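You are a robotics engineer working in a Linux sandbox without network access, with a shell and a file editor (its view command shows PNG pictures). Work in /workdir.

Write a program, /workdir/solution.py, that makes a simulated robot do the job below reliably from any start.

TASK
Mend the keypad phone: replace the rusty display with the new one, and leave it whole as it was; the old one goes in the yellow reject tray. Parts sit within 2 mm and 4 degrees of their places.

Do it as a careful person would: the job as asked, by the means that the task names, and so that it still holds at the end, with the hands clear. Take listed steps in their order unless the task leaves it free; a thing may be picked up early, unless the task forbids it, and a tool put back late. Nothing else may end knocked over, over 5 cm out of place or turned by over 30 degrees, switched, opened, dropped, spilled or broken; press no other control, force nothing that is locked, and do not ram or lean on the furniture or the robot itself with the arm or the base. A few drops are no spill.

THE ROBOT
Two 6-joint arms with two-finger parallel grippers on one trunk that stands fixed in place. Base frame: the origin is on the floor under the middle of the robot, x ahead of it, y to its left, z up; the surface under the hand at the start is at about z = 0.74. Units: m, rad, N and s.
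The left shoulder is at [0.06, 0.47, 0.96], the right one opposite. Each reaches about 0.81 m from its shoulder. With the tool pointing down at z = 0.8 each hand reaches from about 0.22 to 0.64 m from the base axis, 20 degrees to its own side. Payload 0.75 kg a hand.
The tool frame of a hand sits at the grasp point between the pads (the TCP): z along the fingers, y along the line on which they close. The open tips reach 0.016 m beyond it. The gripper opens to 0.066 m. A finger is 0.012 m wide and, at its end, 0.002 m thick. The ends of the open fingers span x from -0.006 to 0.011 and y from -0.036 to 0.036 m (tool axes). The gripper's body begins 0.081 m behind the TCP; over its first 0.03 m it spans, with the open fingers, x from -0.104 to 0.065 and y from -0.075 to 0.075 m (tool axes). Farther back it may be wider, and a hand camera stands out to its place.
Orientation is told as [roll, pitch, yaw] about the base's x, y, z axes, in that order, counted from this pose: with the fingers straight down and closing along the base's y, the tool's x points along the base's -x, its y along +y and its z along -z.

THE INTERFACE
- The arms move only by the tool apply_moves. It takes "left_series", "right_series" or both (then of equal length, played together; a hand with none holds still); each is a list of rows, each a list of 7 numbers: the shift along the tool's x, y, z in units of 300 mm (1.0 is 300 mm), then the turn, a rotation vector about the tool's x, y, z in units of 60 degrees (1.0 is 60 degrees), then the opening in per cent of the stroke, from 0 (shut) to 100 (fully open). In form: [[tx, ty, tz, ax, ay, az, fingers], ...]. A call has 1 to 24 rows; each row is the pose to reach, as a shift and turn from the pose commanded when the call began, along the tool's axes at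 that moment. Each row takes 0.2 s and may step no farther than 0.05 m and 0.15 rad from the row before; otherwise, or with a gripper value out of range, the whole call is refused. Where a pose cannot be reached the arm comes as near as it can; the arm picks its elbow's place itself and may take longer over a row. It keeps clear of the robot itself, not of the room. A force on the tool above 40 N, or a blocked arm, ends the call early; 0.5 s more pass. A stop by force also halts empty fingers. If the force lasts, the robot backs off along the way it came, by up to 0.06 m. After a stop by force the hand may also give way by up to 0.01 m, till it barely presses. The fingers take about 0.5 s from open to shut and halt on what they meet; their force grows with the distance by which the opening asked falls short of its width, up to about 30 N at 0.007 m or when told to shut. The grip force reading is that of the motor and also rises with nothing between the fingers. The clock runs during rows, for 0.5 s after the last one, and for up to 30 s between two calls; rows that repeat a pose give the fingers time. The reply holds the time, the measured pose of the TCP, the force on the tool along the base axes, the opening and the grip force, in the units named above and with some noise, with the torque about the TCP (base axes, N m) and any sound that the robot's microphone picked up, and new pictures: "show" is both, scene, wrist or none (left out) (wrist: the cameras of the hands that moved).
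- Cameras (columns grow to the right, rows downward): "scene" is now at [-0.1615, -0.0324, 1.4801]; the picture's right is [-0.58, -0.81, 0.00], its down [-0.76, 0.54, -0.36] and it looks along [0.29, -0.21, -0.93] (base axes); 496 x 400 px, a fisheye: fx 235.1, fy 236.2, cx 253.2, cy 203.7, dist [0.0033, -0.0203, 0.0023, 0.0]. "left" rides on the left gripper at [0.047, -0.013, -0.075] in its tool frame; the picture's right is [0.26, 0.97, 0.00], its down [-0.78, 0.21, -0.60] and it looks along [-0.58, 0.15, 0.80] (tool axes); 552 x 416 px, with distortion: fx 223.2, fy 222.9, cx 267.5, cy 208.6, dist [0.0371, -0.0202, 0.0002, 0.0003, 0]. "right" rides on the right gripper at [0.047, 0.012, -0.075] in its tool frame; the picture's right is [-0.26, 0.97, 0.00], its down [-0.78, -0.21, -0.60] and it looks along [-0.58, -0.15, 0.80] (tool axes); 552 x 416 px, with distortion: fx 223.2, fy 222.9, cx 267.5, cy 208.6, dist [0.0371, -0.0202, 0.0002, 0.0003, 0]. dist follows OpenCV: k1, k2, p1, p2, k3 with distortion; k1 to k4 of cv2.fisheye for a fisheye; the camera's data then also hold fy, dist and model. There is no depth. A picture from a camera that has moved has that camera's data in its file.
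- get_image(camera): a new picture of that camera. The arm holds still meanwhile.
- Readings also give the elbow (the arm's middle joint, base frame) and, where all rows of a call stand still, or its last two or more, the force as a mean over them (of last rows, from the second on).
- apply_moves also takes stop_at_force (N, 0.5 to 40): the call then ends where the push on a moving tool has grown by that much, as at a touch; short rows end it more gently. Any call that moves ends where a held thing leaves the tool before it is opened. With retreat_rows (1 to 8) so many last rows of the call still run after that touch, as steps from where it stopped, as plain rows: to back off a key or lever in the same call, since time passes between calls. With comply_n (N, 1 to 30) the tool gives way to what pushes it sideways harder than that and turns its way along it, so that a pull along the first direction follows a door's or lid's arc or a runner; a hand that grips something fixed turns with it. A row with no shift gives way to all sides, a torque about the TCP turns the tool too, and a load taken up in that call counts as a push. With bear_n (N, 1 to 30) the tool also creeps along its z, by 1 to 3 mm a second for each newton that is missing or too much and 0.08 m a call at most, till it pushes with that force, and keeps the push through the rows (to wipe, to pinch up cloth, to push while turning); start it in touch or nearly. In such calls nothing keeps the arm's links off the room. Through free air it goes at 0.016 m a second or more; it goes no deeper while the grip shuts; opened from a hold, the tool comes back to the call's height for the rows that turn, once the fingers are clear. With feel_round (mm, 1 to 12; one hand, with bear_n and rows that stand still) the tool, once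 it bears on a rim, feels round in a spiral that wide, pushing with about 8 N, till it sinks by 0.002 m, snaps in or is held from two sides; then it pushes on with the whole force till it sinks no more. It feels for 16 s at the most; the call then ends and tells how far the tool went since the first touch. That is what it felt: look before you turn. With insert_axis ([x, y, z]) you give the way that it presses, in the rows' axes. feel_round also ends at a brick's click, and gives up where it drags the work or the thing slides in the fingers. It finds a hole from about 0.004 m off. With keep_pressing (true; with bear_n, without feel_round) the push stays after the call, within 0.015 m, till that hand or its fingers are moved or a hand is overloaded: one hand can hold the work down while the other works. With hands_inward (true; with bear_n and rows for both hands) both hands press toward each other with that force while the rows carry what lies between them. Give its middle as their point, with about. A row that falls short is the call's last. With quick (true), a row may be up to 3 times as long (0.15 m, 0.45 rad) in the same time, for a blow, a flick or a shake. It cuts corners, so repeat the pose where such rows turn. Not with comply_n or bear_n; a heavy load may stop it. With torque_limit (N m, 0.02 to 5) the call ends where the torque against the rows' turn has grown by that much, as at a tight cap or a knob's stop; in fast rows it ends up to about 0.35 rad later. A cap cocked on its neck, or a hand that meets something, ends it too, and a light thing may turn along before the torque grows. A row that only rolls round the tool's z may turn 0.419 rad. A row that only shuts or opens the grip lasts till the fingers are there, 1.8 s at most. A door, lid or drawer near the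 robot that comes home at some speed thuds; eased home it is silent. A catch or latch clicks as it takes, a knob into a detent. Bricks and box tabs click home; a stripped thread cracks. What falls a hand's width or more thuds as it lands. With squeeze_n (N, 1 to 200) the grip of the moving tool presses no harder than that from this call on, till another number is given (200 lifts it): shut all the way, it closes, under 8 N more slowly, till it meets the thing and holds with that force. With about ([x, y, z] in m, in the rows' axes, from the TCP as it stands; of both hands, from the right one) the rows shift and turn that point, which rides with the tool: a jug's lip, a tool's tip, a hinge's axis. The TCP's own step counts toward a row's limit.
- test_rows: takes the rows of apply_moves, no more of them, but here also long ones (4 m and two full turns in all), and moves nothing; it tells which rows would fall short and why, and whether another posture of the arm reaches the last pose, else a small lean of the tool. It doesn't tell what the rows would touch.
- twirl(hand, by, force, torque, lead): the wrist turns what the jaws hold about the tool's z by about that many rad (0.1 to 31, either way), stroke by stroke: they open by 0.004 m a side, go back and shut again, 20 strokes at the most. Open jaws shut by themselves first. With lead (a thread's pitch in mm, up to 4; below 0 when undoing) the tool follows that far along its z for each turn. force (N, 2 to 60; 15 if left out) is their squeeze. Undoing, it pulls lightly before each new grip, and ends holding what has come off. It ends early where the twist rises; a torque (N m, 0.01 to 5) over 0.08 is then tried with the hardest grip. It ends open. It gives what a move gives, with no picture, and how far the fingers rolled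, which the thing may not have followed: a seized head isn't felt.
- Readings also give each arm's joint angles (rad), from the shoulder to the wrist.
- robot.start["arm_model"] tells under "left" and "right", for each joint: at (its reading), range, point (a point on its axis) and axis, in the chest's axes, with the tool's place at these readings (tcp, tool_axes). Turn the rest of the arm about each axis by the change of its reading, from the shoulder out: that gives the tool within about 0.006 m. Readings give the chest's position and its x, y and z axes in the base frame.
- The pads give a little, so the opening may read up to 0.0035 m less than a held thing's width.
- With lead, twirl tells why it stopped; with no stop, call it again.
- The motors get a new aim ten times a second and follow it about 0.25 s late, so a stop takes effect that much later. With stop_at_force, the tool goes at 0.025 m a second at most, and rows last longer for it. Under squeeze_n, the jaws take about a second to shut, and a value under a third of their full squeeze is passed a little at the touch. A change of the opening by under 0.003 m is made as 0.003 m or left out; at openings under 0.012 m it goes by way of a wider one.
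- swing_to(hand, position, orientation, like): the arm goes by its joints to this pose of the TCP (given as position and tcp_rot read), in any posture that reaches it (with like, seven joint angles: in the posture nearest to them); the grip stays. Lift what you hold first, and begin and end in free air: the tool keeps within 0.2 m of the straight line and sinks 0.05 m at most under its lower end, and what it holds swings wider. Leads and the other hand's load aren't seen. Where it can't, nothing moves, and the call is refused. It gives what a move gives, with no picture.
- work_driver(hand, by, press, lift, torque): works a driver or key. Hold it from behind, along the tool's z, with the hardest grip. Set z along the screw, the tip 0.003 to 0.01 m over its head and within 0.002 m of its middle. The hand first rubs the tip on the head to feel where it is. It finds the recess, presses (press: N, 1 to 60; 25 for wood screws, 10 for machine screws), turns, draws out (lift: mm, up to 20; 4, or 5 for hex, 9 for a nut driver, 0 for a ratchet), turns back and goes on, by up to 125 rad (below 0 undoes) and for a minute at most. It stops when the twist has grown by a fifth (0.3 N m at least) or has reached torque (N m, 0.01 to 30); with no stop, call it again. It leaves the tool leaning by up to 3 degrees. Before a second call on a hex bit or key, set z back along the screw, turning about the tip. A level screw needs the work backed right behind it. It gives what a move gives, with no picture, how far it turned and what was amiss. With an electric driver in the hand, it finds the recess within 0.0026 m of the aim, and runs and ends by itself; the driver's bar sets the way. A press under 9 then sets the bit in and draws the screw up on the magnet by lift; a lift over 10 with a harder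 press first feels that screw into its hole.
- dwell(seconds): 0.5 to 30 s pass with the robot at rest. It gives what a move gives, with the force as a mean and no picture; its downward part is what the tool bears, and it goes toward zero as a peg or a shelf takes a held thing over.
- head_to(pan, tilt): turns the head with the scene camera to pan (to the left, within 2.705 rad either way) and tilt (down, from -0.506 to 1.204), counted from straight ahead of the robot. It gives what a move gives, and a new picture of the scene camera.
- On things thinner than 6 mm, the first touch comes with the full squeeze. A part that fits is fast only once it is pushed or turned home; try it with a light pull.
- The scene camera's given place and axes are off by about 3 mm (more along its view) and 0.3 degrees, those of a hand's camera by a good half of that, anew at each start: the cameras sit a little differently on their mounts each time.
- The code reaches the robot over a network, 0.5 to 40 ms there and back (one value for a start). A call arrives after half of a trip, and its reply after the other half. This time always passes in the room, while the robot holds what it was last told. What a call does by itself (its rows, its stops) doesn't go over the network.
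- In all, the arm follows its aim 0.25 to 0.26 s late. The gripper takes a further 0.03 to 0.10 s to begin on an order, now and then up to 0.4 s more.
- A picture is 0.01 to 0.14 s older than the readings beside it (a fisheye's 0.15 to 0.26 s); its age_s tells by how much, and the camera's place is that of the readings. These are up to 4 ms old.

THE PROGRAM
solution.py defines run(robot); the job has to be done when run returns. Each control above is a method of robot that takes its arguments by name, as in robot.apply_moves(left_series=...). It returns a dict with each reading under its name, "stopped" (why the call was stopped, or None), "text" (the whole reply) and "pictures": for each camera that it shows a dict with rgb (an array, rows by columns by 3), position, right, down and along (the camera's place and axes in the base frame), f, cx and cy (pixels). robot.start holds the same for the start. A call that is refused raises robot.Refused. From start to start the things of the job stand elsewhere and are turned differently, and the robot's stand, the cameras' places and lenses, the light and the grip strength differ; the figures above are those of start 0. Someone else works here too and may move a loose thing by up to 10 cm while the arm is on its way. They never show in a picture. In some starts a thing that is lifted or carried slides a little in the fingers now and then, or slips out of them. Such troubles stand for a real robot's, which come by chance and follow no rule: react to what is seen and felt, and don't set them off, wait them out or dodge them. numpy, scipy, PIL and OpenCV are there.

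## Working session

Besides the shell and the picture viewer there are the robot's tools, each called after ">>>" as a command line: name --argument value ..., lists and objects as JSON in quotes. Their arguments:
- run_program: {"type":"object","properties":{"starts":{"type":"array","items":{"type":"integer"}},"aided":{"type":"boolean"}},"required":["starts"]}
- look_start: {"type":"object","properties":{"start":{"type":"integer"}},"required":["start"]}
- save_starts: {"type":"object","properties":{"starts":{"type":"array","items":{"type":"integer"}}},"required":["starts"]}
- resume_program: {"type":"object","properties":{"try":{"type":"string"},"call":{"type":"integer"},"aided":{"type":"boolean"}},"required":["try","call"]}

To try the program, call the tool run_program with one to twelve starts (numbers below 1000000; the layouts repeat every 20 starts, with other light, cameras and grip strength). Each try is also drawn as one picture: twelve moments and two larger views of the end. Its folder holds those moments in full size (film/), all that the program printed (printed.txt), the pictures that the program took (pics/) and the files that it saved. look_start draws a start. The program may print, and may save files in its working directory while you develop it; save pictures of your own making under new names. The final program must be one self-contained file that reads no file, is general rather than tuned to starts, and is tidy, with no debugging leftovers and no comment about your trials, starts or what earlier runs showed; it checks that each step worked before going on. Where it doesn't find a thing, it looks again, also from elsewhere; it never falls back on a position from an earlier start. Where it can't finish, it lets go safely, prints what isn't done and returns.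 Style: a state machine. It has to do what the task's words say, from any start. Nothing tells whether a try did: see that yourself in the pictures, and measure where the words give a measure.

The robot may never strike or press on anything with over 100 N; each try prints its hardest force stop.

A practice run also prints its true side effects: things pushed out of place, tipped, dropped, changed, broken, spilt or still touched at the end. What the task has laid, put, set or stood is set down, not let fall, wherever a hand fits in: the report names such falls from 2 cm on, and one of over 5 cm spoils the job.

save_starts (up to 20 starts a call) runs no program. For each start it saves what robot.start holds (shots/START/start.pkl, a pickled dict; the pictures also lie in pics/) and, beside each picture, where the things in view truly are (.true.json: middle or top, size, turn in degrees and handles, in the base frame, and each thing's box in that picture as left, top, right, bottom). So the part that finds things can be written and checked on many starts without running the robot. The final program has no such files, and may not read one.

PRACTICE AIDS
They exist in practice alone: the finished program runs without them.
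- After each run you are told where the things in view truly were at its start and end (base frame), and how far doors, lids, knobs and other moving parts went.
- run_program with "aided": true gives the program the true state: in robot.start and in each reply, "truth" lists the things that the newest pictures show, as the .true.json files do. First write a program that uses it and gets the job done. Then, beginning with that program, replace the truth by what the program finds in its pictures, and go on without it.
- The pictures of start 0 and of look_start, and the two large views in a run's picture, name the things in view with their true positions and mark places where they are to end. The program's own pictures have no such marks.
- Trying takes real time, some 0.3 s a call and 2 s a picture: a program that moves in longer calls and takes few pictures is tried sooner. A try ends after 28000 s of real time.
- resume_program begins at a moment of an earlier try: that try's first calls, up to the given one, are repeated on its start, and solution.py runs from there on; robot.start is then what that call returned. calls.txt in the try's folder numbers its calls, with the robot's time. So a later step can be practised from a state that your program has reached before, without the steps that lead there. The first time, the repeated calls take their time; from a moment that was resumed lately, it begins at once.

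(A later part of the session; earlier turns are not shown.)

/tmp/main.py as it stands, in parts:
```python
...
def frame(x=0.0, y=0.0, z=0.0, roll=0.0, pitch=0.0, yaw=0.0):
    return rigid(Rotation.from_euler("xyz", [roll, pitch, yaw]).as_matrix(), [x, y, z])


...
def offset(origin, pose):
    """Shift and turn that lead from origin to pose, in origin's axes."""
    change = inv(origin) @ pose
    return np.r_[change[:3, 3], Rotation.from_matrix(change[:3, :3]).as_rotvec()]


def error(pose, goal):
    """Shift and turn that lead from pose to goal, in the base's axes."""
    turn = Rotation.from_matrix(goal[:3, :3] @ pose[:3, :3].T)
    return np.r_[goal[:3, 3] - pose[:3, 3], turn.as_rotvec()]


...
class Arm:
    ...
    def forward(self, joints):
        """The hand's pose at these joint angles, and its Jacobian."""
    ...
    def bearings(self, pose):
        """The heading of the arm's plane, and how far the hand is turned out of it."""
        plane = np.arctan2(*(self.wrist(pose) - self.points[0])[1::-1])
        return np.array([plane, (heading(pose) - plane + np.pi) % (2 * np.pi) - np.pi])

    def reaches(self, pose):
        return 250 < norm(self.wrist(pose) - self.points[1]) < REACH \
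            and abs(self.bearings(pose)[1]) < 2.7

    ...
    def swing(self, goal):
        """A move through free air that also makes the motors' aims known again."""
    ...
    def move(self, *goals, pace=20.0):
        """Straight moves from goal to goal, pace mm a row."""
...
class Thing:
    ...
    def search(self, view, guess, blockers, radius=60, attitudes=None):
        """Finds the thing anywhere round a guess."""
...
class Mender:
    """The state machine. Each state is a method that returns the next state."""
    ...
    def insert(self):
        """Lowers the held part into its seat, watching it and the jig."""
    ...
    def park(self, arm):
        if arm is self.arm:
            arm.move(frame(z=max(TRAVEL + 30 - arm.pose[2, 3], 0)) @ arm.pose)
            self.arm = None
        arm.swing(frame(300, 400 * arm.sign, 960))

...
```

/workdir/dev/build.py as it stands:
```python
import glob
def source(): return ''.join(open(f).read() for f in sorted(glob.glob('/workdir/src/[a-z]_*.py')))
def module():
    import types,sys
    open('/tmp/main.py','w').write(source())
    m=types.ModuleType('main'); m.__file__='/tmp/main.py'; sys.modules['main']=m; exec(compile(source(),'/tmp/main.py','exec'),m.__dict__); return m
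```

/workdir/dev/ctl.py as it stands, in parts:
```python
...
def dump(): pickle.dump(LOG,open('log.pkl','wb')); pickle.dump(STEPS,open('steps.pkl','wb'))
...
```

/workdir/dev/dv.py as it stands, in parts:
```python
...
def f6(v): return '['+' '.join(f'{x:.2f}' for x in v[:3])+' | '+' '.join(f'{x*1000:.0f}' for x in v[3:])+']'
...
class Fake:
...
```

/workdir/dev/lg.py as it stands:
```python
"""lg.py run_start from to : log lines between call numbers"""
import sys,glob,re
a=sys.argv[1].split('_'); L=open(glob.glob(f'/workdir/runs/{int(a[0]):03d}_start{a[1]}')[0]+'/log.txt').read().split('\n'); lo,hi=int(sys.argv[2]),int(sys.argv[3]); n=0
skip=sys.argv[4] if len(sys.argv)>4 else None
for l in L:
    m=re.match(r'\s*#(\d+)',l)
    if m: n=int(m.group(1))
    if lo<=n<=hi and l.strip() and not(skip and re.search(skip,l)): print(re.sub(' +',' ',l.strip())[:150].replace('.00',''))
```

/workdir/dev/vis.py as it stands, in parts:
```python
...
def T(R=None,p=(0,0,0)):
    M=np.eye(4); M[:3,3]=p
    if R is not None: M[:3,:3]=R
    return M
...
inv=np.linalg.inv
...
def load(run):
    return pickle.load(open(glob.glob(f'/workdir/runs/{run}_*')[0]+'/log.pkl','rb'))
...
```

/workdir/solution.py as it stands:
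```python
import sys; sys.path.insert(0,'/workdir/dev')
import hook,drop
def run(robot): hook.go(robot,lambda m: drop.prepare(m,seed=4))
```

>>> run_program --starts '[1,2,7,8,9,13]' --aided true

```text
start 1: the program ran to its end; ended at 1500 s after 1335 calls; force stops 0; side effects: none; picture: runs/036_start1/film.png
truly, at the start (base frame, m): new display middle [0.517, 0.182, 0.757], turned -116.0 degrees; front shell middle [0.485, -0.06, 0.771], turned -90.0 degrees; battery cover middle [0.485, -0.06, 0.778], turned -90.0 degrees; rejects top [0.419, 0.047, 0.744], turned -173.0 degrees; yellow reject tray middle [0.419, 0.047, 0.751], turned -173.0 degrees; parts board middle [0.517, 0.182, 0.747], turned -115.0 degrees; parts board middle [0.455, -0.26, 0.747], turned -90.0 degrees; yellow lead middle [0.389, 0.425, 0.742]
truly, at the end (base frame, m): front shell middle [0.485, -0.06, 0.771], turned -90.0 degrees; battery cover middle [0.485, -0.06, 0.778], turned -90.0 degrees; rusty display middle [0.419, 0.044, 0.746], turned -174.0 degrees; rejects top [0.419, 0.047, 0.744], turned -173.0 degrees; yellow lead middle [0.389, 0.425, 0.742]; parts board middle [0.455, -0.275, 0.747], turned -89.0 degrees; yellow small plug middle [0.531, 0.404, 0.744], turned -90.0 degrees; yellow wide plug middle [0.531, 0.446, 0.744], turned -90.0 degrees; brown pin plug middle [0.535, 0.522, 0.744], turned -90.0 degrees; parts board middle [0.517, 0.182, 0.747], turned -115.0 degrees; orange keypad phone middle [0.646, 0.378, 0.772], turned -90.0 degrees; purple phone middle [0.667, 0.466, 0.772], turned -90.0 degrees; yellow reject tray middle [0.419, 0.047, 0.751], turned -173.0 degrees; green phone middle [0.664, 0.554, 0.772], turned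 -90.0 degrees

start 2: the program ran to its end; ended at 1080 s after 840 calls; force stops 0; side effects: none; picture: runs/036_start2/film.png
truly, at the start (base frame, m): new display middle [0.479, 0.134, 0.757], turned -94.0 degrees; front shell middle [0.385, -0.06, 0.771], turned -90.0 degrees; battery cover middle [0.385, -0.06, 0.778], turned -90.0 degrees; rejects top [0.305, 0.13, 0.744], turned -87.0 degrees; yellow reject tray middle [0.305, 0.13, 0.751], turned -87.0 degrees; parts board middle [0.479, 0.134, 0.747], turned -93.0 degrees; parts board middle [0.355, -0.26, 0.747], turned -90.0 degrees; leaflet middle [0.672, 0.06, 0.873], turned -91.0 degrees; yellow small plug middle [0.431, 0.404, 0.744], turned -90.0 degrees; orange keypad phone middle [0.546, 0.378, 0.772], turned -90.0 degrees; yellow lead middle [0.289, 0.425, 0.742]; yellow wide plug middle [0.431, 0.446, 0.744], turned -90.0 degrees; purple phone middle [0.567, 0.466, 0.772], turned -90.0 degrees; brown pin plug middle [0.435, 0.522, 0.744], turned -90.0 degrees
truly, at the end (base frame, m): new display middle [0.406, -0.06, 0.771], turned -90.0 degrees; phone board middle [0.256, -0.136, 0.742], turned -84.0 degrees; blue battery middle [0.347, -0.294, 0.758], turned -82.0 degrees; front shell middle [0.385, -0.06, 0.771], turned -90.0 degrees; inner chassis middle [0.339, -0.243, 0.76], turned -83.0 degrees; battery cover middle [0.354, -0.353, 0.763], turned -84.0 degrees; rusty display middle [0.308, 0.13, 0.746], turned -87.0 degrees; rejects top [0.305, 0.13, 0.744], turned -87.0 degrees; parts board middle [0.342, -0.278, 0.747], turned -82.0 degrees; yellow lead middle [0.289, 0.425, 0.742]; yellow small plug middle [0.431, 0.404, 0.744], turned -90.0 degrees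; yellow wide plug middle [0.431, 0.446, 0.744], turned -90.0 degrees; brown pin plug middle [0.435, 0.522, 0.744], turned -90.0 degrees; orange keypad phone middle [0.546, 0.378, 0.772], turned -90.0 degrees; yellow reject tray middle [0.305, 0.13, 0.751], turned -87.0 degrees; purple phone middle [0.567, 0.466, 0.772], turned -90.0 degrees

start 7: the program ran to its end; ended at 1266 s after 1195 calls; force stops 0; side effects: none; picture: runs/036_start7/film.png
truly, at the start (base frame, m): new display middle [0.426, 0.137, 0.757], turned -100.0 degrees; front shell middle [0.435, -0.11, 0.771], turned -90.0 degrees; battery cover middle [0.435, -0.11, 0.778], turned -90.0 degrees; rejects top [0.374, 0.009, 0.744], turned -84.0 degrees; parts board middle [0.426, 0.137, 0.747], turned -99.0 degrees; parts board middle [0.405, -0.31, 0.747], turned -90.0 degrees; yellow reject tray middle [0.374, 0.009, 0.751], turned -84.0 degrees; leaflet middle [0.661, -0.188, 0.873], turned -89.0 degrees; yellow lead middle [0.339, 0.375, 0.742]; yellow wide plug middle [0.481, 0.396, 0.744], turned -90.0 degrees; orange keypad phone middle [0.596, 0.328, 0.772], turned -90.0 degrees
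truly, at the end (base frame, m): front shell middle [0.435, -0.11, 0.771], turned -90.0 degrees; battery cover middle [0.435, -0.11, 0.778], turned -90.0 degrees; rusty display middle [0.373, 0.014, 0.746], turned -81.0 degrees; rejects top [0.376, 0.015, 0.744], turned -81.0 degrees; yellow lead middle [0.339, 0.375, 0.742]; parts board middle [0.389, -0.319, 0.747], turned -82.0 degrees; yellow wide plug middle [0.481, 0.396, 0.744], turned -90.0 degrees; yellow small plug middle [0.481, 0.354, 0.744], turned -90.0 degrees; brown pin plug middle [0.485, 0.472, 0.744], turned -90.0 degrees; orange keypad phone middle [0.596, 0.328, 0.772], turned -90.0 degrees; parts board middle [0.426, 0.137, 0.747], turned -99.0 degrees; purple phone middle [0.617, 0.416, 0.772], turned -90.0 degrees; green phone middle [0.614, 0.504, 0.772], turned -90.0 degrees; leaflet middle [0.661, -0.188, 0.873], turned -89.0 degrees

start 8: the program ran to its end; ended at 678 s after 540 calls; force stops 0; side effects: kp display is still touched; picture: runs/036_start8/film.png
truly, at the start (base frame, m): new display middle [0.524, 0.05, 0.757], turned -76.0 degrees; front shell middle [0.435, -0.06, 0.771], turned -90.0 degrees; battery cover middle [0.435, -0.06, 0.778], turned -90.0 degrees; rejects top [0.355, 0.13, 0.744], turned -87.0 degrees; parts board middle [0.405, -0.26, 0.747], turned -90.0 degrees; yellow reject tray middle [0.355, 0.13, 0.751], turned -87.0 degrees; parts board middle [0.524, 0.05, 0.747], turned -75.0 degrees; yellow lead middle [0.339, 0.425, 0.742]; leaflet middle [0.709, 0.039, 0.873], turned -88.0 degrees; orange keypad phone middle [0.596, 0.378, 0.772], turned -90.0 degrees
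truly, at the end (base frame, m): new display middle [0.259, -0.007, 1.155], turned -89.0 degrees; phone board middle [0.402, -0.176, 0.757], turned -90.0 degrees; blue battery middle [0.403, -0.29, 0.758], turned -90.0 degrees; front shell middle [0.435, -0.06, 0.771], turned -90.0 degrees; inner chassis middle [0.402, -0.236, 0.76], turned -90.0 degrees; battery cover middle [0.403, -0.35, 0.763], turned -91.0 degrees; rusty display middle [0.358, 0.129, 0.746], turned -87.0 degrees; rejects top [0.355, 0.13, 0.744], turned -87.0 degrees; parts board middle [0.403, -0.271, 0.747], turned -90.0 degrees

start 9: the program ran to its end; ended at 1562 s after 1359 calls; force stops 0; side effects: none; picture: runs/036_start9/film.png
truly, at the start (base frame, m): new display middle [0.493, 0.017, 0.757], turned -75.0 degrees; front shell middle [0.435, -0.21, 0.771], turned -90.0 degrees; battery cover middle [0.435, -0.21, 0.778], turned -90.0 degrees; rejects top [0.355, -0.02, 0.744], turned -87.0 degrees; yellow reject tray middle [0.355, -0.02, 0.751], turned -87.0 degrees; parts board middle [0.405, -0.41, 0.747], turned -90.0 degrees; parts board middle [0.493, 0.017, 0.747], turned -74.0 degrees; leaflet middle [0.673, -0.197, 0.873], turned -91.0 degrees; yellow lead middle [0.339, 0.275, 0.742]; orange keypad phone middle [0.596, 0.228, 0.772], turned -90.0 degrees; brown pin plug middle [0.485, 0.372, 0.744], turned -90.0 degrees; purple phone middle [0.617, 0.316, 0.772], turned -90.0 degrees
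truly, at the end (base frame, m): blue battery middle [0.419, -0.21, 0.781], turned -90.0 degrees; front shell middle [0.435, -0.21, 0.771], turned -90.0 degrees; inner chassis middle [0.435, -0.21, 0.777], turned -90.0 degrees; battery cover middle [0.435, -0.21, 0.778], turned -90.0 degrees; rusty display middle [0.371, -0.046, 0.746], turned -88.0 degrees; rejects top [0.355, -0.02, 0.744], turned -87.0 degrees; parts board middle [0.405, -0.411, 0.747], turned -90.0 degrees; yellow lead middle [0.339, 0.275, 0.742]; green phone middle [0.614, 0.404, 0.772], turned -90.0 degrees; purple phone middle [0.617, 0.316, 0.772], turned -90.0 degrees; orange keypad phone middle [0.596, 0.228, 0.772], turned -90.0 degrees; leaflet middle [0.673, -0.197, 0.873], turned -91.0 degrees; yellow reject tray middle [0.355, -0.02, 0.751], turned -87.0 degrees

start 13: the program ran to its end; ended at 1194 s after 1146 calls; force stops 0; side effects: none; picture: runs/036_start13/film.png
truly, at the start (base frame, m): new display middle [0.422, 0.195, 0.757], turned -125.0 degrees; front shell middle [0.435, -0.06, 0.771], turned -90.0 degrees; battery cover middle [0.435, -0.06, 0.778], turned -90.0 degrees; rejects top [0.372, 0.066, 0.744], turned 6.0 degrees; parts board middle [0.405, -0.26, 0.747], turned -90.0 degrees; yellow reject tray middle [0.372, 0.066, 0.751], turned 6.0 degrees; leaflet middle [0.714, -0.122, 0.873], turned -103.0 degrees; parts board middle [0.422, 0.195, 0.747], turned -124.0 degrees
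truly, at the end (base frame, m): blue battery middle [0.419, -0.06, 0.781], turned -90.0 degrees; front shell middle [0.435, -0.06, 0.771], turned -90.0 degrees; inner chassis middle [0.435, -0.06, 0.777], turned -90.0 degrees; battery cover middle [0.435, -0.06, 0.778], turned -90.0 degrees; rusty display middle [0.369, 0.065, 0.746], turned -174.0 degrees; rejects top [0.372, 0.066, 0.744], turned 6.0 degrees; yellow lead middle [0.339, 0.425, 0.742]; parts board middle [0.406, -0.271, 0.747], turned -89.0 degrees; parts board middle [0.422, 0.195, 0.747], turned -124.0 degrees; orange keypad phone middle [0.596, 0.378, 0.772], turned -90.0 degrees; purple phone middle [0.617, 0.466, 0.772], turned -90.0 degrees; green phone middle [0.614, 0.554, 0.772], turned -90.0 degrees; yellow reject tray middle [0.372, 0.066, 0.751], turned 6.0 degrees
```

```bash
cd /workdir; python3 dev/sm.py 36
```

```text
036_1  cov:L[d-45 t170 z3^]STLLL bat:L[d-33 t38 z0^]SLSL cha:L[d-6 t7 z30]L<SLIP>#319 boa:L[d-76 t10 z0]SL rus:L[d1 t3 z29]LL new:LI[d23 t0 z0]Ig boa:I[d-48 t12 z0]NNSLIg cha:I[d-73 t8 z0]NLIgP bat:I[d-68 t0 z0]SLI<SLIP>#1001SLIg cov:I[d-19 t155 z0^]STLLIgP END#1332 
036_2  cov:L[d-23 t170 z7^]NSTLL bat:L[d-77 t28 z0]S<fingers do not get round it>#194SL<SLIP>#218 cha:L[d-72 t20 z0]SL boa:L[d-20 t165 z-1^]NSTLL<SLIP>#405L rus:L[d7 t0 z30]LL new:LI[d16 t0 z30]Ig boa:I[d-72 t8 z0]N<fingers do not get round it>#723S<fingers do not get round it>#742NS<fingers do not get round it>#776S<fingers do not get round it>#792<fingers do not get round it>#806S<fingers do not get round it>#821S<something holds right arm back>#830<something holds right arm back>#835<right arm does not reach that far>#837<right arm does not reach that far>#838<right arm does not reach that far>#839<right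 arm does not reach that far> END#840 <right arm does not reach that far>!!!!
036_7  cov:L[d-62 t1 z6]NL bat:L[d-17 t15 z0]S<fingers do not get round it>#130SL cha:L[d-65 t20 z0]NSL boa:L[d-43 t13 z0]NNL rus:L[d33 t11 z0]SL new:LI[d7 t0 z33]Ig boa:I[d-88 t29 z0]NIg cha:I[d-87 t15 z0]SLIgP bat:I[d-64 t9 z0]SLIg cov:I[d-25 t168 z0^]STLLIgP END#1192 
036_8  cov:L[d-76 t18 z0]S<fingers do not get round it>#47SL bat:L[d-55 t13 z0]SL cha:L[d-92 t10 z7]SL boa:L[d-86 t36 z0]S<fingers did not close on it>#235NSTLL rus:L[d22 t0 z0]<rusty display is not where it was>#407LL new:L<something holds left arm back>#519<something holds left arm back>#520L<something holds left arm back>#526<something holds left arm back>#527<something holds left arm back>#528<something holds left arm back>#529<something holds left arm back>#530<something holds left arm back>#531<something holds left arm back>#532<something holds left arm back>#533<something holds left arm back>#534<something holds left arm back>#535<something holds left arm back>#536<something holds left arm back>#537<something holds left arm back>#538<something holds left arm back>#539<something holds left arm back>#540<left arm does not reach that far>#540<left arm does not reach that far>#540<left arm does not reach that far>#540<left arm does not reach that far>#540<left arm does not reach that far> END#540 <left arm does not reach that far>!!!!!
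036_9  cov:L[d-15 t170 z2 NO]STL(thud)<SLIP>#82LLL bat:L[d-181 t0 z15]L cha:L[d-95 t8 z9]SL boa:L[d-73 t25 z0]NS<fingers did not close on it>#377STLL rus:L[d132 t0 z22]L<SLIP>#512 new:LI[d30 t171 z0^]STLIg boa:I[d-69 t10 z0]NSLIg cha:<SLIP>#839I[d-86 t21 z0]SLIgP bat:I[d-15 t0 z40]Ig cov:I[d-29 t164 z3^]STLLI<SLIP>#1162STLLIgP END#1356 
036_13  cov:L[d-103 t11 z6]SL bat:L[d-12 t1 z40]L cha:L[d-77 t21 z0]SL boa:L[d-71 t24 z0]<there is no room to grip or push i>#218NSL rus:L[d-17 t0 z0]L new:LI[d-17 t0 z0]Ig boa:I[d-45 t16 z0]NSLIg cha:SLI[d-154 t0 z15]IgP bat:I[d-58 t10 z0]SLIg cov:I[d-8 t156 z0 NO]STLIgIgP END#1143 
```

```bash
cd /workdir; python3 dev/lg.py 36_8 512 529 '^steer' | cut -c1-150 | head -34; sed -n '519,521p' runs/036_start8/calls.txt
```

```text
#512 new display ok 0.98/187/0.9 n1 [523.49 38.33 758.73 | -2 -3 246] T[524 50] z755 y14 t0
open 0 -> 36.7 [522.38 38.70 761.80 | 51 -445 248] f [ 1.9 -2. -0.5]
#514 new display ok 1/141/0.9 n8 [523.53 39.20 759.66 | 70 -1 245] T[524 50] z755 y14 t4
-- lift
move [-1.67 1.17 -1.01 | 4 8 2] f [ 0.1 -1.3 -1.8]
move [0.51 -1.45 2.49 | 2 -5 1] f [ 1.9 -2.5 -2.2]
#516 == lay new display > jig
move [0.93 -0.73 1.13 | -7 -2 3] f [ 3.9 -5.5 -1. ]
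move [-3.20 -0.24 2.95 | -3 -3 3] f [ 0.3 -3.1 -0.9]
-- touch_down
PRINT new display to jig: something holds the left arm back
#519 == recover new display > jig
-- lift
PRINT new display to jig: something holds the left arm back
#520 == recover new display > jig
-- lift
move [-1.46 3.17 19.33 | 6 6 2] f [ 1. 0. -2.2]
move [-2.65 2.54 18.23 | 12 6 0] f [ 0.2 3.2 -0.1]
#523 == put_aside new display > jig
aside None [274 -48 740 | 0 0 0]
#523 == lay new display > jig
move [-2.01 -1.80 3.61 | -3 4 1] f [ 0.9 -1.2 0.5]
move [1.46 -0.49 0.32 | -0 -2 1] f [-1.1 3.2 0.5]
-- touch_down
PRINT new display to jig: something holds the left arm back
#526 == recover new display > jig
-- lift
PRINT new display to jig: something holds the left arm back
#527 == recover new display > jig
-- lift
PRINT new display to jig: something holds the left arm back
#528 == recover new display > jig
-- lift
PRINT new display to jig: something holds the left arm back
519 641.2 s apply_moves
520 643.1 s apply_moves
521 644.8 s apply_moves
```

```bash
cd /workdir; python3 dev/lg.py 36_2 745 840 '^(steer|move|#\d+ (jig|rails|chassis|battery) ok|--)' | cut -c1-170 | grep -v "^steer\|^move" | awk 'NR<14 || NR>50' | head -60; python3 dev/lg.py 36_2 825 838 | cut -c1-150 | tail -22
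```

```text
#745 == look board > jig
#747 board ok 1/214/0.9 n5 [283.53 -144.63 737.98 | 11 -6 99] T[ 284 -134] z740 y6 t0
#747 == salvage board > jig
#748 jig ok 0.99/112/0.9 n1 [386.44 -71.87 738.67 | 3 -2 -12] T[385 -60] z766 y0 t0
#748 rails ok 0.93/122/0.8 n1 [338.47 -288.72 740.77 | 6 10 121]
grasps 14 12.6 b0.8 [-48 0 0.30 | 0 0 0] 13.9 b0.8 [-48 0 0.30 | 0 0 3142]
pushes 21 13.6 [65.96 -0.06 -2.98 | -11 6 -99] [-32. -3. -0.] 14.6 [65.96 -10.56 -2.98 | -11 6 -99] [-32. -3. -0.]
#748 == nudge board > jig
open 0 -> 0.0 [258.44 -147.46 819.23 | 3 -4 103] f [ 1.4 1.7 -0.2]
#752 board ok 0.97/80/0.8 n1 [281.53 -140.70 739.41 | 27 -21 100] T[ 284 -134] z740 y6 t0
-- touch_down
#764 == look board > jig
open 66.0 -> 65.9 [237.48 -143.42 817.41 | 5 -2 98] f [ 0.7 1. -0.6]
grasps 60 11.6 b0.8 [-18 0 0.30 | 0 0 0] 11.8 b0.8 [-24 0 0.30 | 0 0 0]
pushes 15 17.3 [-66.04 -0.03 -2.02 | -6 7 -87] [32. 3. 0.] 18.3 [-66.04 -10.53 -2.02 | -6 7 -87] [32. 3. 0.]
#799 == pick board > jig
plan right 0 [387.17 -73.21 771.59 | 2 -5 -13]
open 48.0 -> 48.1 [229.55 -147.35 818.79 | 3 -3 82] f [0.8 2.8 0.4]
#802 board ok 1/209/0.9 n1 [254.39 -146.75 740.09 | 7 -4 89] T[ 256 -136] z740 y6 t0
#804 board ok 1/209/1.0 n1 [254.36 -146.61 740.96 | 7 -3 89] T[ 256 -136] z740 y6 t0
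#806 board ok 1/208/1.0 n1 [254.41 -146.64 740.85 | 6 -3 89] T[ 256 -136] z740 y6 t0
PRINT board to jig: the fingers do not get round it
#806 == recover board > jig
-- release
open 48.0 -> 48.5 [254 -146.32 747.74 | 9 -6 88] f [ 0.2 -0.7 3.3]
#809 == look board > jig
#811 board ok 1/214/1.0 n5 [255.72 -148.08 738 | 4 -9 88] T[ 256 -136] z740 y6 t0
#811 == salvage board > jig
#812 jig ok 1/142/0.9 n1 [387.40 -73.09 738.60 | 2 -5 -13] T[385 -60] z766 y0 t0
#812 rails ok 0.96/137/0.9 n1 [338.87 -289.72 740.83 | 5 5 120]
grasps 60 5.4 b1.4 [-18 0 0.86 | 0 250 0] 6.4 b1.5 [-18 0 1.95 | 0 500 0]
pushes 15 17.3 [-66.05 -0.02 -1.99 | -4 9 -88] [32. 3. 0.] 18.3 [-66.05 -10.52 -1.99 | -4 9 -88] [32. 3. 0.]
#812 == rescue board > jig
open 47.99999999999999 -> 48.1 [228.42 -149.89 818.55 | -1 1 86] f [ 0.2 1.9 -0.3]
#815 board ok 1/213/0.9 n1 [253.91 -146.77 740.42 | 1 -7 87] T[ 256 -136] z740 y6 t0
#817 board ok 1/214/1.0 n1 [253.93 -146.37 741.14 | -3 -8 87] T[ 256 -136] z740 y6 t0
#819 board ok 1/214/1.0 n1 [253.67 -146.22 741.28 | -3 -8 87] T[ 256 -136] z740 y6 t0
#821 board ok 1/214/1.0 n1 [253.71 -146.19 741.11 | -3 -7 87] T[ 256 -136] z740 y6 t0
PRINT board to jig: the fingers do not get round it
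#821 == recover board > jig
-- release
open 47.99999999999999 -> 48.1 [236.56 -147.41 744.97 | -25 489 69] f [-0.2 0.2 -0.3]
#824 == look board > jig
#826 board ok 1/214/0.9 n5 [255.84 -147.82 738 | 9 -5 89] T[ 256 -136] z740 y6 t0
#826 == salvage board > jig
#827 jig ok 1/153/0.9 n1 [387.47 -72.92 738.52 | 2 -4 -13] T[385 -60] z766 y0 t0
#827 rails ok 0.95/136/0.9 n1 [338.89 -289.59 740.79 | 4 5 120]
grasps 60 11.6 b0.8 [-18 0 0.30 | 0 0 0] 11.8 b0.8 [-24 0 0.30 | 0 0 0]
pushes 15 17.3 [-66.02 -0.04 -2.04 | -9 5 -89] [32. 3. 0.] 18.3 [-66.02 -10.54 -2.04 | -9 5 -89] [32. 3. 0.]
#827 == rescue board > jig
open 480000000000014 -> 48.1 [227.82 -147.92 818.77 | 4 1 85] f [0.8 0.1 0.1]
PRINT board to jig: something holds the right arm back
#830 == recover board > jig
-- release
open 480000000000014 -> 48.1 [221.51 -164.46 815.91 | -31 6 111] f [ 1.2 2.1 -1.7]
PRINT board to jig: something holds the right arm back
#835 == recover board > jig
-- release
open 480000000000014 -> 48.1 [213.27 -161.70 875.61 | -38 2 -1981] f [-0.2 0.6 -1.9]
PRINT board to jig: the right arm does not reach that far
#827 rails ok 0.95/136/0.9 n1 [338.89 -289.59 740.79 | 4 5 120]
grasps 60 11.6 b0.8 [-18 0 0.30 | 0 0 0] 11.8 b0.8 [-24 0 0.30 | 0 0 0]
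pushes 15 17.3 [-66.02 -0.04 -2.04 | -9 5 -89] [32. 3. 0.] 18.3 [-66.02 -10.54 -2.04 | -9 5 -89] [32. 3. 0.]
#827 == rescue board > jig
open 480000000000014 -> 48.1 [227.82 -147.92 818.77 | 4 1 85] f [0.8 0.1 0.1]
PRINT board to jig: something holds the right arm back
#830 == recover board > jig
-- release
open 480000000000014 -> 48.1 [221.51 -164.46 815.91 | -31 6 111] f [ 1.2 2.1 -1.7]
PRINT board to jig: something holds the right arm back
#835 == recover board > jig
-- release
open 480000000000014 -> 48.1 [213.27 -161.70 875.61 | -38 2 -1981] f [-0.2 0.6 -1.9]
PRINT board to jig: the right arm does not reach that far
#837 == recover board > jig
-- release
open 480000000000014 -> 48.1 [214.80 -162.21 875.96 | -42 8 -1992] f [ 0.3 0.9 -1.1]
PRINT board to jig: the right arm does not reach that far
#838 == recover board > jig
-- release
open 480000000000014 -> 48.1 [217.24 -163.09 876.34 | -43 15 -2004] f [ 0.1 -0.3 -1.8]
PRINT board to jig: the right arm does not reach that far
```

```bash
cd /workdir; cat > dev/x_reach.py <<'E'
from dv import *
def run(robot):
    m=Mender(robot); out=[]
    for a in m.arms: m.park(a)
    a=m.arms[1]
    for y in (-160,-100,-50,0,60,120,180,260,400):
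        for yaw in (-3.14,-2.36,-1.57,-.8,0,.8,1.57,2.36):
            for lean in (-.5,0,.4):
                P=lambda x,z=742: frame(x,y,z,yaw=yaw)@frame(pitch=-lean)
                xs=[x for x in range(460,199,-10) if a.reaches(P(x))][-21:]
                if len(xs)<2: continue
                start=frame(400,200,850); 
                if not out: a.swing(start)
                turn=np.sum(a.bearings(P(xs[0]))-a.bearings(start))
                poses=[frame(400,200,850,yaw=turn*s) for s in (.5,1)]+[P(x) for x in xs]
                o=a.forward(a.aim)[0]@inv(TIPS)
                rows=[[*(offset(o,p@inv(TIPS))/np.repeat([300,np.pi/3],3)).tolist(),100] for p in poses]
                try: t=robot.test_rows(left_series=rows)['text']
                except robot.Refused as e: t='REF '+str(e)
                out.append((y,yaw,lean,xs,t))
    pickle.dump(out,open('reach.pkl','wb'))
E
printf "import sys; sys.path.insert(0,'/workdir/dev')\nfrom x_reach import run\n" > solution.py
```

```text
(no output)
```

>>> run_program --starts '[8]' --aided true

```text
start 8: the program ran to its end; ended at 6 s after 164 calls; force stops 0; side effects: none; picture: runs/037_start8/film.png
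truly, at the start (base frame, m): new display middle [0.524, 0.05, 0.757], turned -76.0 degrees; front shell middle [0.435, -0.06, 0.771], turned -90.0 degrees; battery cover middle [0.435, -0.06, 0.778], turned -90.0 degrees; rejects top [0.355, 0.13, 0.744], turned -87.0 degrees; parts board middle [0.405, -0.26, 0.747], turned -90.0 degrees; yellow reject tray middle [0.355, 0.13, 0.751], turned -87.0 degrees; parts board middle [0.524, 0.05, 0.747], turned -75.0 degrees; yellow lead middle [0.339, 0.425, 0.742]; leaflet middle [0.709, 0.039, 0.873], turned -88.0 degrees; orange keypad phone middle [0.596, 0.378, 0.772], turned -90.0 degrees
truly, at the end (base frame, m): new display middle [0.524, 0.05, 0.757], turned -76.0 degrees; front shell middle [0.435, -0.06, 0.771], turned -90.0 degrees; battery cover middle [0.435, -0.06, 0.778], turned -90.0 degrees; rejects top [0.355, 0.13, 0.744], turned -87.0 degrees; yellow reject tray middle [0.355, 0.13, 0.751], turned -87.0 degrees; parts board middle [0.524, 0.05, 0.747], turned -75.0 degrees; yellow lead middle [0.339, 0.425, 0.742]; orange keypad phone middle [0.596, 0.378, 0.772], turned -90.0 degrees; parts board middle [0.405, -0.26, 0.747], turned -90.0 degrees; leaflet middle [0.709, 0.039, 0.873], turned -88.0 degrees; purple phone middle [0.617, 0.466, 0.772], turned -90.0 degrees; green phone middle [0.614, 0.554, 0.772], turned -90.0 degrees
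```

```bash
cd /workdir; python3 - <<'E'
import pickle,re,collections
o=pickle.load(open('runs/037_start8/reach.pkl','rb')); print(len(o))
c=collections.OrderedDict()
for e in o: c.setdefault(re.sub(r'-?[\d.]+','N',e[4])[:160],[]).append(e)
for k,v in sorted(c.items(),key=lambda kv:-len(kv[1]))[:7]: print(len(v),v[0][:3],v[0][3][0],v[0][3][-1],v[0][4][:520],'\n')
E
```

```text
161
43 (-160, 1.57, -0.5) 320 310 every row is in reach 

20 (-50, -0.8, 0) 320 200 left hand would fall short: row 12, 13, 14, 15 (row 12: the arm would meet the robot's body; short by 0.011 m and 0.0 rad; no clear posture reaches the last pose from here) 

16 (-100, -1.57, 0.4) 380 200 left hand would fall short: row 17, 18, 19, 20, 21 (row 17: the arm would meet the robot's body; short by 0.013 m and 0.0 rad; no clear posture reaches the last pose from here) 

14 (-50, 0.8, -0.5) 370 200 left hand would fall short: row 19, 20 (row 19: the arm would meet the robot's body; short by 0.004 m and 0.0 rad; no clear posture reaches the last pose from here; it does with the tool turned by [-0.035, 0.489, -0.175] rad about the base axes) 

13 (-100, -0.8, 0.4) 400 200 left hand would fall short: row 17, 18, 19, 20, 21, 22, 23 (row 17: the arm would meet the robot's body; short by 0.007 m and 0.0 rad; no clear posture reaches the last pose from here) 

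12 (-160, -1.57, 0.4) 260 200 left hand would fall short: row 4, 5, 6, 7, 8, 9 (row 4: the arm would meet the robot's body; short by 0.004 m and 0.0 rad; no clear posture reaches the last pose from here) 

9 (-100, -2.36, 0.4) 280 200 left hand would fall short: row 10, 11 (row 10: the arm would meet the robot's body; short by 0.011 m and 0.0 rad; no clear posture reaches the last pose from here) 
```

```bash
cd /workdir; cat > /tmp/r.py <<'E'
import sys; sys.path.insert(0,'/workdir/dev')
from dv import *
o=pickle.load(open('runs/037_start8/reach.pkl','rb'))
m=Mender(Fake(8)); a=m.arms[1]; T={}; D=[]
for y,yaw,lean,xs,t in o:
    g=re.search(r'row ([\d, ]+) \(row \d+: ([^;]*);',t)
    rows=[int(r) for r in g.group(1).split(',')] if g else []
    why=g.group(2) if g else ''
    bad=[xs[r-3] for r in rows if r>=3]
    T[y,yaw,lean]=(f'{max(bad)}' if bad else '-')+('' if not g or 'body' in why else '?')
    if not g or 'body' in why:
        for x in xs: D.append((frame(x,y,742,yaw=yaw)@frame(pitch=-lean),x in bad))
    else: print(y,yaw,lean,t[:150])
for lean in (-.5,0,.4):
    print('lean',lean)
    for y in sorted({k[0] for k in T}): print(f'{y:5d}',*[f"{T.get((y,yaw,lean),''):>5}" for yaw in (-3.14,-2.36,-1.57,-.8,0,.8,1.57,2.36)])
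pickle.dump(D,open('/tmp/D.pkl','wb')); print(a.points)
E
python3 /tmp/r.py
```

```text
-160 2.36 -0.5 left hand would fall short: row 3, 4, 5, 6, 7, 8, 9, 10, 11, 12, 13, 14, 15 (row 3: joint 6 at its end (1 is at the shoulder); short by 0.348 m and 0.
-100 -3.14 -0.5 left hand would fall short: row 3, 4, 5, 6, 7, 8, 9, 10, 11, 12, 13 (row 3: joint 6 at its end (1 is at the shoulder); short by 0.085 m and 1.588 rad;
-100 2.36 -0.5 left hand would fall short: row 3, 4, 5, 6, 7, 8, 9, 10, 11, 12, 13, 14 (row 3: joint 6 at its end (1 is at the shoulder); short by 0.296 m and 0.559 
-100 2.36 0 left hand would fall short: row 3, 4 (row 3: joint 6 at its end (1 is at the shoulder); short by 0.349 m and 0.017 rad; no clear posture reaches the l
-50 -3.14 -0.5 left hand would fall short: row 3, 4, 5, 6, 7, 8, 9, 10, 11, 12, 13, 14, 15, 16, 17, 18, 19, 20, 21, 22, 23 (row 3: joint 6 at its end (1 is at the sh
-50 2.36 -0.5 left hand would fall short: row 3, 4, 5, 6, 7, 8, 9, 10, 11, 12 (row 3: joint 6 at its end (1 is at the shoulder); short by 0.258 m and 0.541 rad; no 
-50 2.36 0 left hand would fall short: row 3, 4, 5, 6, 7, 8 (row 3: joint 6 at its end (1 is at the shoulder); short by 0.29 m and 0.017 rad; no clear posture re
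0 -3.14 -0.5 left hand would fall short: row 3, 4, 5, 6, 7, 8, 9, 10, 11, 12, 13, 14, 15, 16, 17, 18, 19, 20, 21, 22, 23 (row 3: joint 6 at its end (1 is at the sh
0 2.36 -0.5 left hand would fall short: row 3, 4, 5, 6, 7, 8, 9, 10 (row 3: joint 6 at its end (1 is at the shoulder); short by 0.231 m and 0.541 rad; no clear po
0 2.36 0 left hand would fall short: row 3, 4, 5, 6 (row 3: joint 6 at its end (1 is at the shoulder); short by 0.261 m and 0.017 rad; no clear posture reaches
60 -3.14 -0.5 left hand would fall short: row 3, 4, 5, 6, 7, 8, 9, 10, 11, 12, 13, 14, 15, 16, 17, 18, 19, 20, 21, 22, 23 (row 3: joint 6 at its end (1 is at the sh
60 2.36 -0.5 left hand would fall short: row 3, 4, 5, 6, 7, 8 (row 3: joint 6 at its end (1 is at the shoulder); short by 0.201 m and 0.541 rad; no clear posture r
60 2.36 0 left hand would fall short: row 3, 4 (row 3: joint 6 at its end (1 is at the shoulder); short by 0.237 m and 0.017 rad; no clear posture reaches the l
120 -3.14 -0.5 left hand would fall short: row 3, 4, 5, 6, 7, 8, 9, 10, 11, 12, 13, 14, 15, 16, 17, 18, 19, 20, 21, 22, 23 (row 3: joint 6 at its end (1 is at the sh
120 2.36 -0.5 left hand would fall short: row 3, 4, 5, 6 (row 3: joint 6 at its end (1 is at the shoulder); short by 0.177 m and 0.489 rad; no clear posture reaches
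260 -3.14 -0.5 left hand would fall short: row 3, 4, 15, 16, 17, 18, 19 (row 3: joint 4 at its end (1 is at the shoulder); short by 0.021 m and 0.995 rad; no clear p
lean -0.5
 -160                                         -  320?
 -100  300?                           210     -  310?
  -50  400?                       -   210     -  290?
    0  400?   300                 -   210   250  270?
   60  400?   300   240   210     -   210   240  250?
  120  400?   300   240   210     -   210   240  230?
  180   340   300   240   210     -   210   250      
  260  460?   300   240   210     -   210     -      
  400           -   250   210     -     -     -     -
lean 0
 -160                                                
 -100                                 210        210?
  -50   200   240   250   230   230   230     -  250?
    0   200   240   240   230   230   230     -  230?
   60   200   240   240   230   230   230     -  210?
  120   200   240   250   230   230   230   250      
  180   200   240   250   230   230   230   250      
  260   200   240   250   230   230   230   240      
  400           -     -     -     -     -     -     -
lean 0.4
 -160               250   250                        
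 -100         210   240   260   270                  
  -50     -   210   250   260   270   220            
    0     -   210   240   260   270   260            
   60     -   210   240   260   260   260     -      
  120     -   210   250   260   260   260     -      
  180     -   210   250   260   260   260   250      
  260     -   210     -     -     -   260   250      
  400           -     -     -     -     -     -     -
[[  60.   470.   912.2]
 [  60.   470.   960.2]
 [ 130.1  384.2 1245.3]
 [ 256.6  229.4 1240.2]
 [ 319.8  152.  1237.7]
 [ 318.6  153.1 1132.9]]
```

```bash
cd /workdir; cat > dev/x_reach.py <<'E'
from dv import *
def run(robot):
    m=Mender(robot)
    for a in m.arms: m.park(a)
    a=m.arms[1]; f=robot.apply_moves; L=[]
    class R:
        def __getattr__(s,k):
            def g(**kw):
                r=getattr(robot,k)(**kw); L.append(r); return r
            return g
    a.robot=R()
    for x in (300,262,300,230,300):
        g=frame(x,0,800,pitch=-.4)
        try: a.move(g)
        except Trouble as t: print(t)
        print(x,f6(error(g,a.pose)),L[-1]['stopped'],[l[:260] for l in L[-1]['text'].split('\n') if not re.match('(left_|right_|clock|chest|head)',l)])
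    print([k for k in L[-1] if not k.startswith(('left','right'))])
E
cat > /tmp/fit.py <<'E'
import sys; sys.path.insert(0,'/workdir/dev')
from dv import *
D=[d for d in pickle.load(open('/tmp/D.pkl','rb')) if d[0][1,3]<200]
P=np.array([d[0] for d in D]); bad=np.array([d[1] for d in D]); best=[]
for cx,cz,sy,sz,wx,wz,bx in product((-60,-70,-80),(60,100,140),(75,85),(60,100),(30,50,70),(200,250,300),(-20,-40)):
    pts=np.array([(cx,0,cz),(0,sy,sz),(0,-sy,sz),(wx,0,wz),(bx,0,wz)])
    x=(P[:,0,:3]@pts.T+P[:,0,3:]).min(1); X=x[bad].max()
    best.append(((x[~bad]<=X).sum(),round(X),cx,cz,sy,sz,wx,wz,bx))
print(len(D),bad.sum(),*sorted(best)[:5],sep='\n')
E
python3 /tmp/fit.py
```

```text
1888
411
(np.int64(88), 184, -60, 100, 85, 100, 50, 250, -20)
(np.int64(88), 184, -60, 140, 85, 100, 50, 250, -20)
(np.int64(89), 182, -60, 100, 85, 100, 30, 300, -20)
(np.int64(89), 182, -60, 140, 85, 100, 30, 300, -20)
(np.int64(93), 184, -70, 100, 85, 100, 50, 250, -20)
```

>>> run_program --starts '[8]' --aided true

```text
start 8: the program ran to its end; ended at 15 s after 7 calls; force stops 0; side effects: none; picture: runs/038_start8/film.png
truly, at the start (base frame, m): new display middle [0.524, 0.05, 0.757], turned -76.0 degrees; front shell middle [0.435, -0.06, 0.771], turned -90.0 degrees; battery cover middle [0.435, -0.06, 0.778], turned -90.0 degrees; rejects top [0.355, 0.13, 0.744], turned -87.0 degrees; parts board middle [0.405, -0.26, 0.747], turned -90.0 degrees; yellow reject tray middle [0.355, 0.13, 0.751], turned -87.0 degrees; parts board middle [0.524, 0.05, 0.747], turned -75.0 degrees; yellow lead middle [0.339, 0.425, 0.742]; leaflet middle [0.709, 0.039, 0.873], turned -88.0 degrees; orange keypad phone middle [0.596, 0.378, 0.772], turned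 -90.0 degrees
truly, at the end (base frame, m): new display middle [0.524, 0.05, 0.757], turned -76.0 degrees; front shell middle [0.435, -0.06, 0.771], turned -90.0 degrees; battery cover middle [0.435, -0.06, 0.778], turned -90.0 degrees; rejects top [0.355, 0.13, 0.744], turned -87.0 degrees; yellow reject tray middle [0.355, 0.13, 0.751], turned -87.0 degrees; parts board middle [0.524, 0.05, 0.747], turned -75.0 degrees; parts board middle [0.405, -0.26, 0.747], turned -90.0 degrees; leaflet middle [0.709, 0.039, 0.873], turned -88.0 degrees; yellow lead middle [0.339, 0.425, 0.742]
300 [-3.57 -0.96 -0.27 | 2 4 3] None ["left joints allow a turn about the tool's z of: [4.538, -1.571]"]
262 [-2.77 -1.49 0.33 | -5 4 -4] None ["left joints allow a turn about the tool's z of: [4.538, -1.396]"]
300 [1.73 1.24 -0.17 | 2 4 3] None ["left joints allow a turn about the tool's z of: [4.538, -1.571]"]
230 [-1.15 -1.01 1.35 | -6 -3 -1] None ["left joints allow a turn about the tool's z of: [0.698, -0.698]"]
300 [0.57 3.75 -0.57 | 2 2 6] None ["left joints allow a turn about the tool's z of: [4.538, -1.571]"]
['stopped', 'text', 'clock', 'chest position', 'chest axes', 'head pan, tilt', 'truth', 'pictures']
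```

```bash
cd /workdir; sed -i 's/for x in (300,262,300,230,300)/for x in (300,258,300,225,300)/; s/g=frame(x,0,800/g=frame(x,-20,749/; s/a.robot=R()/a.robot=R(); a.move(frame(300,-20,830,pitch=-.4))/' dev/x_reach.py
cat > /tmp/fit.py <<'E'
import sys; sys.path.insert(0,'/workdir/dev')
from dv import *
D=[d for d in pickle.load(open('/tmp/D.pkl','rb')) if d[0][1,3]<200]
P=np.array([d[0] for d in D]); bad=np.array([d[1] for d in D]); best=[]
for cx,cz,sy,sz,wx,Z in product((-60,-70,-80),(50,70,90),(65,75,85),(50,70,90),(104,115,125),(815,825,835,845)):
    pts=np.array([(cx,0,cz),(0,sy,sz),(0,-sy,sz),(wx,0,97)])
    x=P[:,0,:3]@pts.T+P[:,0,3:]; z=P[:,2,:3]@pts.T+P[:,2,3:]
    x=np.where(z<Z,x,400).min(1); X=x[bad].max()
    best.append((int((x[~bad]<=X).sum()),round(X),cx,cz,sy,sz,wx,Z))
print(len(D),bad.sum(),*sorted(best)[:5],sep='\n')
E
python3 /tmp/fit.py
```

```text
1888
411
(78, 200, -60, 70, 65, 70, 115, 815)
(78, 200, -60, 70, 65, 70, 115, 825)
(83, 200, -70, 50, 65, 70, 115, 815)
(83, 200, -60, 70, 65, 70, 125, 815)
(83, 200, -60, 70, 65, 70, 125, 825)
```

>>> run_program --starts '[8]' --aided true

```text
start 8: the program ran to its end; ended at 16 s after 8 calls; force stops 0; side effects: none; picture: runs/039_start8/film.png
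truly, at the start (base frame, m): new display middle [0.524, 0.05, 0.757], turned -76.0 degrees; front shell middle [0.435, -0.06, 0.771], turned -90.0 degrees; battery cover middle [0.435, -0.06, 0.778], turned -90.0 degrees; rejects top [0.355, 0.13, 0.744], turned -87.0 degrees; parts board middle [0.405, -0.26, 0.747], turned -90.0 degrees; yellow reject tray middle [0.355, 0.13, 0.751], turned -87.0 degrees; parts board middle [0.524, 0.05, 0.747], turned -75.0 degrees; yellow lead middle [0.339, 0.425, 0.742]; leaflet middle [0.709, 0.039, 0.873], turned -88.0 degrees; orange keypad phone middle [0.596, 0.378, 0.772], turned -90.0 degrees
truly, at the end (base frame, m): new display middle [0.524, 0.05, 0.757], turned -76.0 degrees; front shell middle [0.435, -0.06, 0.771], turned -90.0 degrees; battery cover middle [0.435, -0.06, 0.778], turned -90.0 degrees; rejects top [0.355, 0.13, 0.744], turned -87.0 degrees; yellow reject tray middle [0.355, 0.13, 0.751], turned -87.0 degrees; parts board middle [0.524, 0.05, 0.747], turned -75.0 degrees; parts board middle [0.405, -0.26, 0.747], turned -90.0 degrees; leaflet middle [0.709, 0.039, 0.873], turned -88.0 degrees; yellow lead middle [0.339, 0.425, 0.742]
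300 [-2.20 0.69 -2.08 | 6 6 -3] None ["left joints allow a turn about the tool's z of: [2.269, -1.396]"]
258 [11.92 -0.43 1.02 | -2 5 -2] None ["left hand out of reach, approached as far as the arm can: row 3 (row 3: the arm would meet the robot's body; short by 0.013 m and 0.0 rad)", "left joints allow a turn about the tool's z of: [0.0, -0.698]"]
300 [14.13 1.55 1.13 | 3 4 1] None ["left joints allow a turn about the tool's z of: [2.443, -1.571]"]
something holds the left arm back
225 [42.93 0.74 2.83 | -4 4 -2] None ["left hand out of reach, approached as far as the arm can: row 5 (row 5: the arm would meet the robot's body; short by 0.015 m and 0.0 rad)", "left joints allow a turn about the tool's z of: [0.0, -0.698]"]
something holds the left arm back
300 [44.00 -0.53 3.14 | -2 0 -1] None ["left joints allow a turn about the tool's z of: [4.363, -1.571]"]
['stopped', 'text', 'clock', 'chest position', 'chest axes', 'head pan, tilt', 'truth', 'pictures']
```

```bash
cd /workdir; cat > /tmp/fit.py <<'E'
import sys; sys.path.insert(0,'/workdir/dev')
from dv import *
D=[d for d in pickle.load(open('/tmp/D.pkl','rb')) if d[0][1,3]<200]
P=np.array([d[0] for d in D]); bad=np.array([d[1] for d in D]); best=[]
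for cx,cy,cz,sx,sy,wx,Z in product((-30,-40,-50,-60),(0,25,50),(60,75,90),(0,20),(50,60,70),(105,115,125),(825,835)):
    pts=np.array([(cx,cy,cz),(cx,-cy,cz),(sx,sy,70),(sx,-sy,70),(wx,0,100)])
    x=P[:,0,:3]@pts.T+P[:,0,3:]; z=P[:,2,:3]@pts.T+P[:,2,3:]
    x=np.where(z<Z,x,400).min(1); X=x[bad].max()
    best.append((int((x[~bad]<=X).sum()),round(X),cx,cy,cz,sx,sy,wx,Z))
print(len(D),bad.sum(),*sorted(best)[:8],sep='\n')
E
python3 /tmp/fit.py
```

```text
1888
411
(29, 200, -40, 0, 90, 0, 60, 115, 835)
(29, 200, -40, 25, 90, 0, 60, 115, 835)
(29, 207, -30, 0, 90, 0, 50, 105, 835)
(29, 207, -30, 25, 90, 0, 50, 105, 835)
(34, 200, -50, 0, 75, 0, 60, 115, 825)
(34, 200, -40, 0, 90, 0, 60, 125, 835)
(34, 200, -40, 25, 90, 0, 60, 125, 835)
(34, 205, -40, 0, 75, 0, 50, 105, 825)
```

```bash
cd /workdir; python3 dev/lg.py 36_2 799 807 | cut -c1-150 | head -16;  python3 dev/lg.py 36_2 716 724 | cut -c1-150 | head -14; python3 dev/ov.py x 36_2:723 36_2:806 36_8:407
```

```text
#799 jig ok 1/144/0.9 n1 [387.34 -73.15 738.59 | 2 -5 -13] T[385 -60] z766 y0 t0
#799 rails ok 0.97/136/0.9 n1 [338.81 -289.69 740.89 | 6 7 121]
grasps 60 11.6 b0.8 [-18 0 0.30 | 0 0 0] 11.8 b0.8 [-24 0 0.30 | 0 0 0]
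pushes 15 17.3 [-66.04 -0.03 -2.02 | -6 7 -87] [32. 3. 0.] 18.3 [-66.04 -10.53 -2.02 | -6 7 -87] [32. 3. 0.]
#799 == pick board > jig
plan right 0 [387.17 -73.21 771.59 | 2 -5 -13]
open 48.0 -> 48.1 [229.55 -147.35 818.79 | 3 -3 82] f [0.8 2.8 0.4]
move [0.25 -1.03 0.02 | -7 3 -3] f [-2.2 -2. 1.7]
#802 board ok 1/209/0.9 n1 [254.39 -146.75 740.09 | 7 -4 89] T[ 256 -136] z740 y6 t0
move [-0.16 -0.07 -0.02 | 4 0 4] f [0.3 0.6 0.6]
#804 board ok 1/209/1.0 n1 [254.36 -146.61 740.96 | 7 -3 89] T[ 256 -136] z740 y6 t0
move [0.65 0.73 5.01 | 3 -4 -1] f [-6.1 -8. 22.8]
#806 board ok 1/208/1.0 n1 [254.41 -146.64 740.85 | 6 -3 89] T[ 256 -136] z740 y6 t0
PRINT board to jig: the fingers do not get round it
#806 == recover board > jig
-- release
#716 jig ok 1/225/0.9 n1 [386.36 -71.85 738.59 | -0 -4 -14] T[385 -60] z766 y0 t0
#716 rails ok 0.94/123/0.9 n1 [338.60 -288.55 740.80 | 5 11 121]
grasps 14 12.6 b0.8 [-48 0 0.30 | 0 0 0] 13.9 b0.8 [-48 0 0.30 | 0 0 3142]
pushes 21 13.6 [65.96 -0.06 -2.99 | -11 7 -98] [-32. -3. -0.] 14.6 [65.96 -10.56 -2.99 | -11 7 -98] [-32. -3. -0.]
#716 == pick board > jig
plan right 0 [386.24 -71.84 771.59 | -0 -4 -14]
open 48.0 -> 48.1 [262.90 -138.99 820.08 | -0 -1 69] f [0.1 0.6 0.4]
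move [0.18 0.43 0.74 | -0 -1 -0] f [0.4 1.7 1.2]
#719 board ok 1/210/1.0 n1 [282.55 -143.46 740.14 | 8 -5 99] T[ 284 -134] z740 y6 t0
move [-0.42 -1.08 -0.20 | -4 3 1] f [-0.6 -1.2 1.6]
#721 board ok 1/209/0.9 n1 [282.37 -143.47 740.65 | 6 -5 99] T[ 284 -134] z740 y6 t0
move [0.03 -0.06 5.19 | -2 -2 -1] f [-6.1 -8.1 21. ]
#723 board ok 1/209/1.0 n1 [282.47 -143.36 740.77 | 6 -4 99] T[ 284 -134] z740 y6 t0
PRINT board to jig: the fingers do not get round it
```

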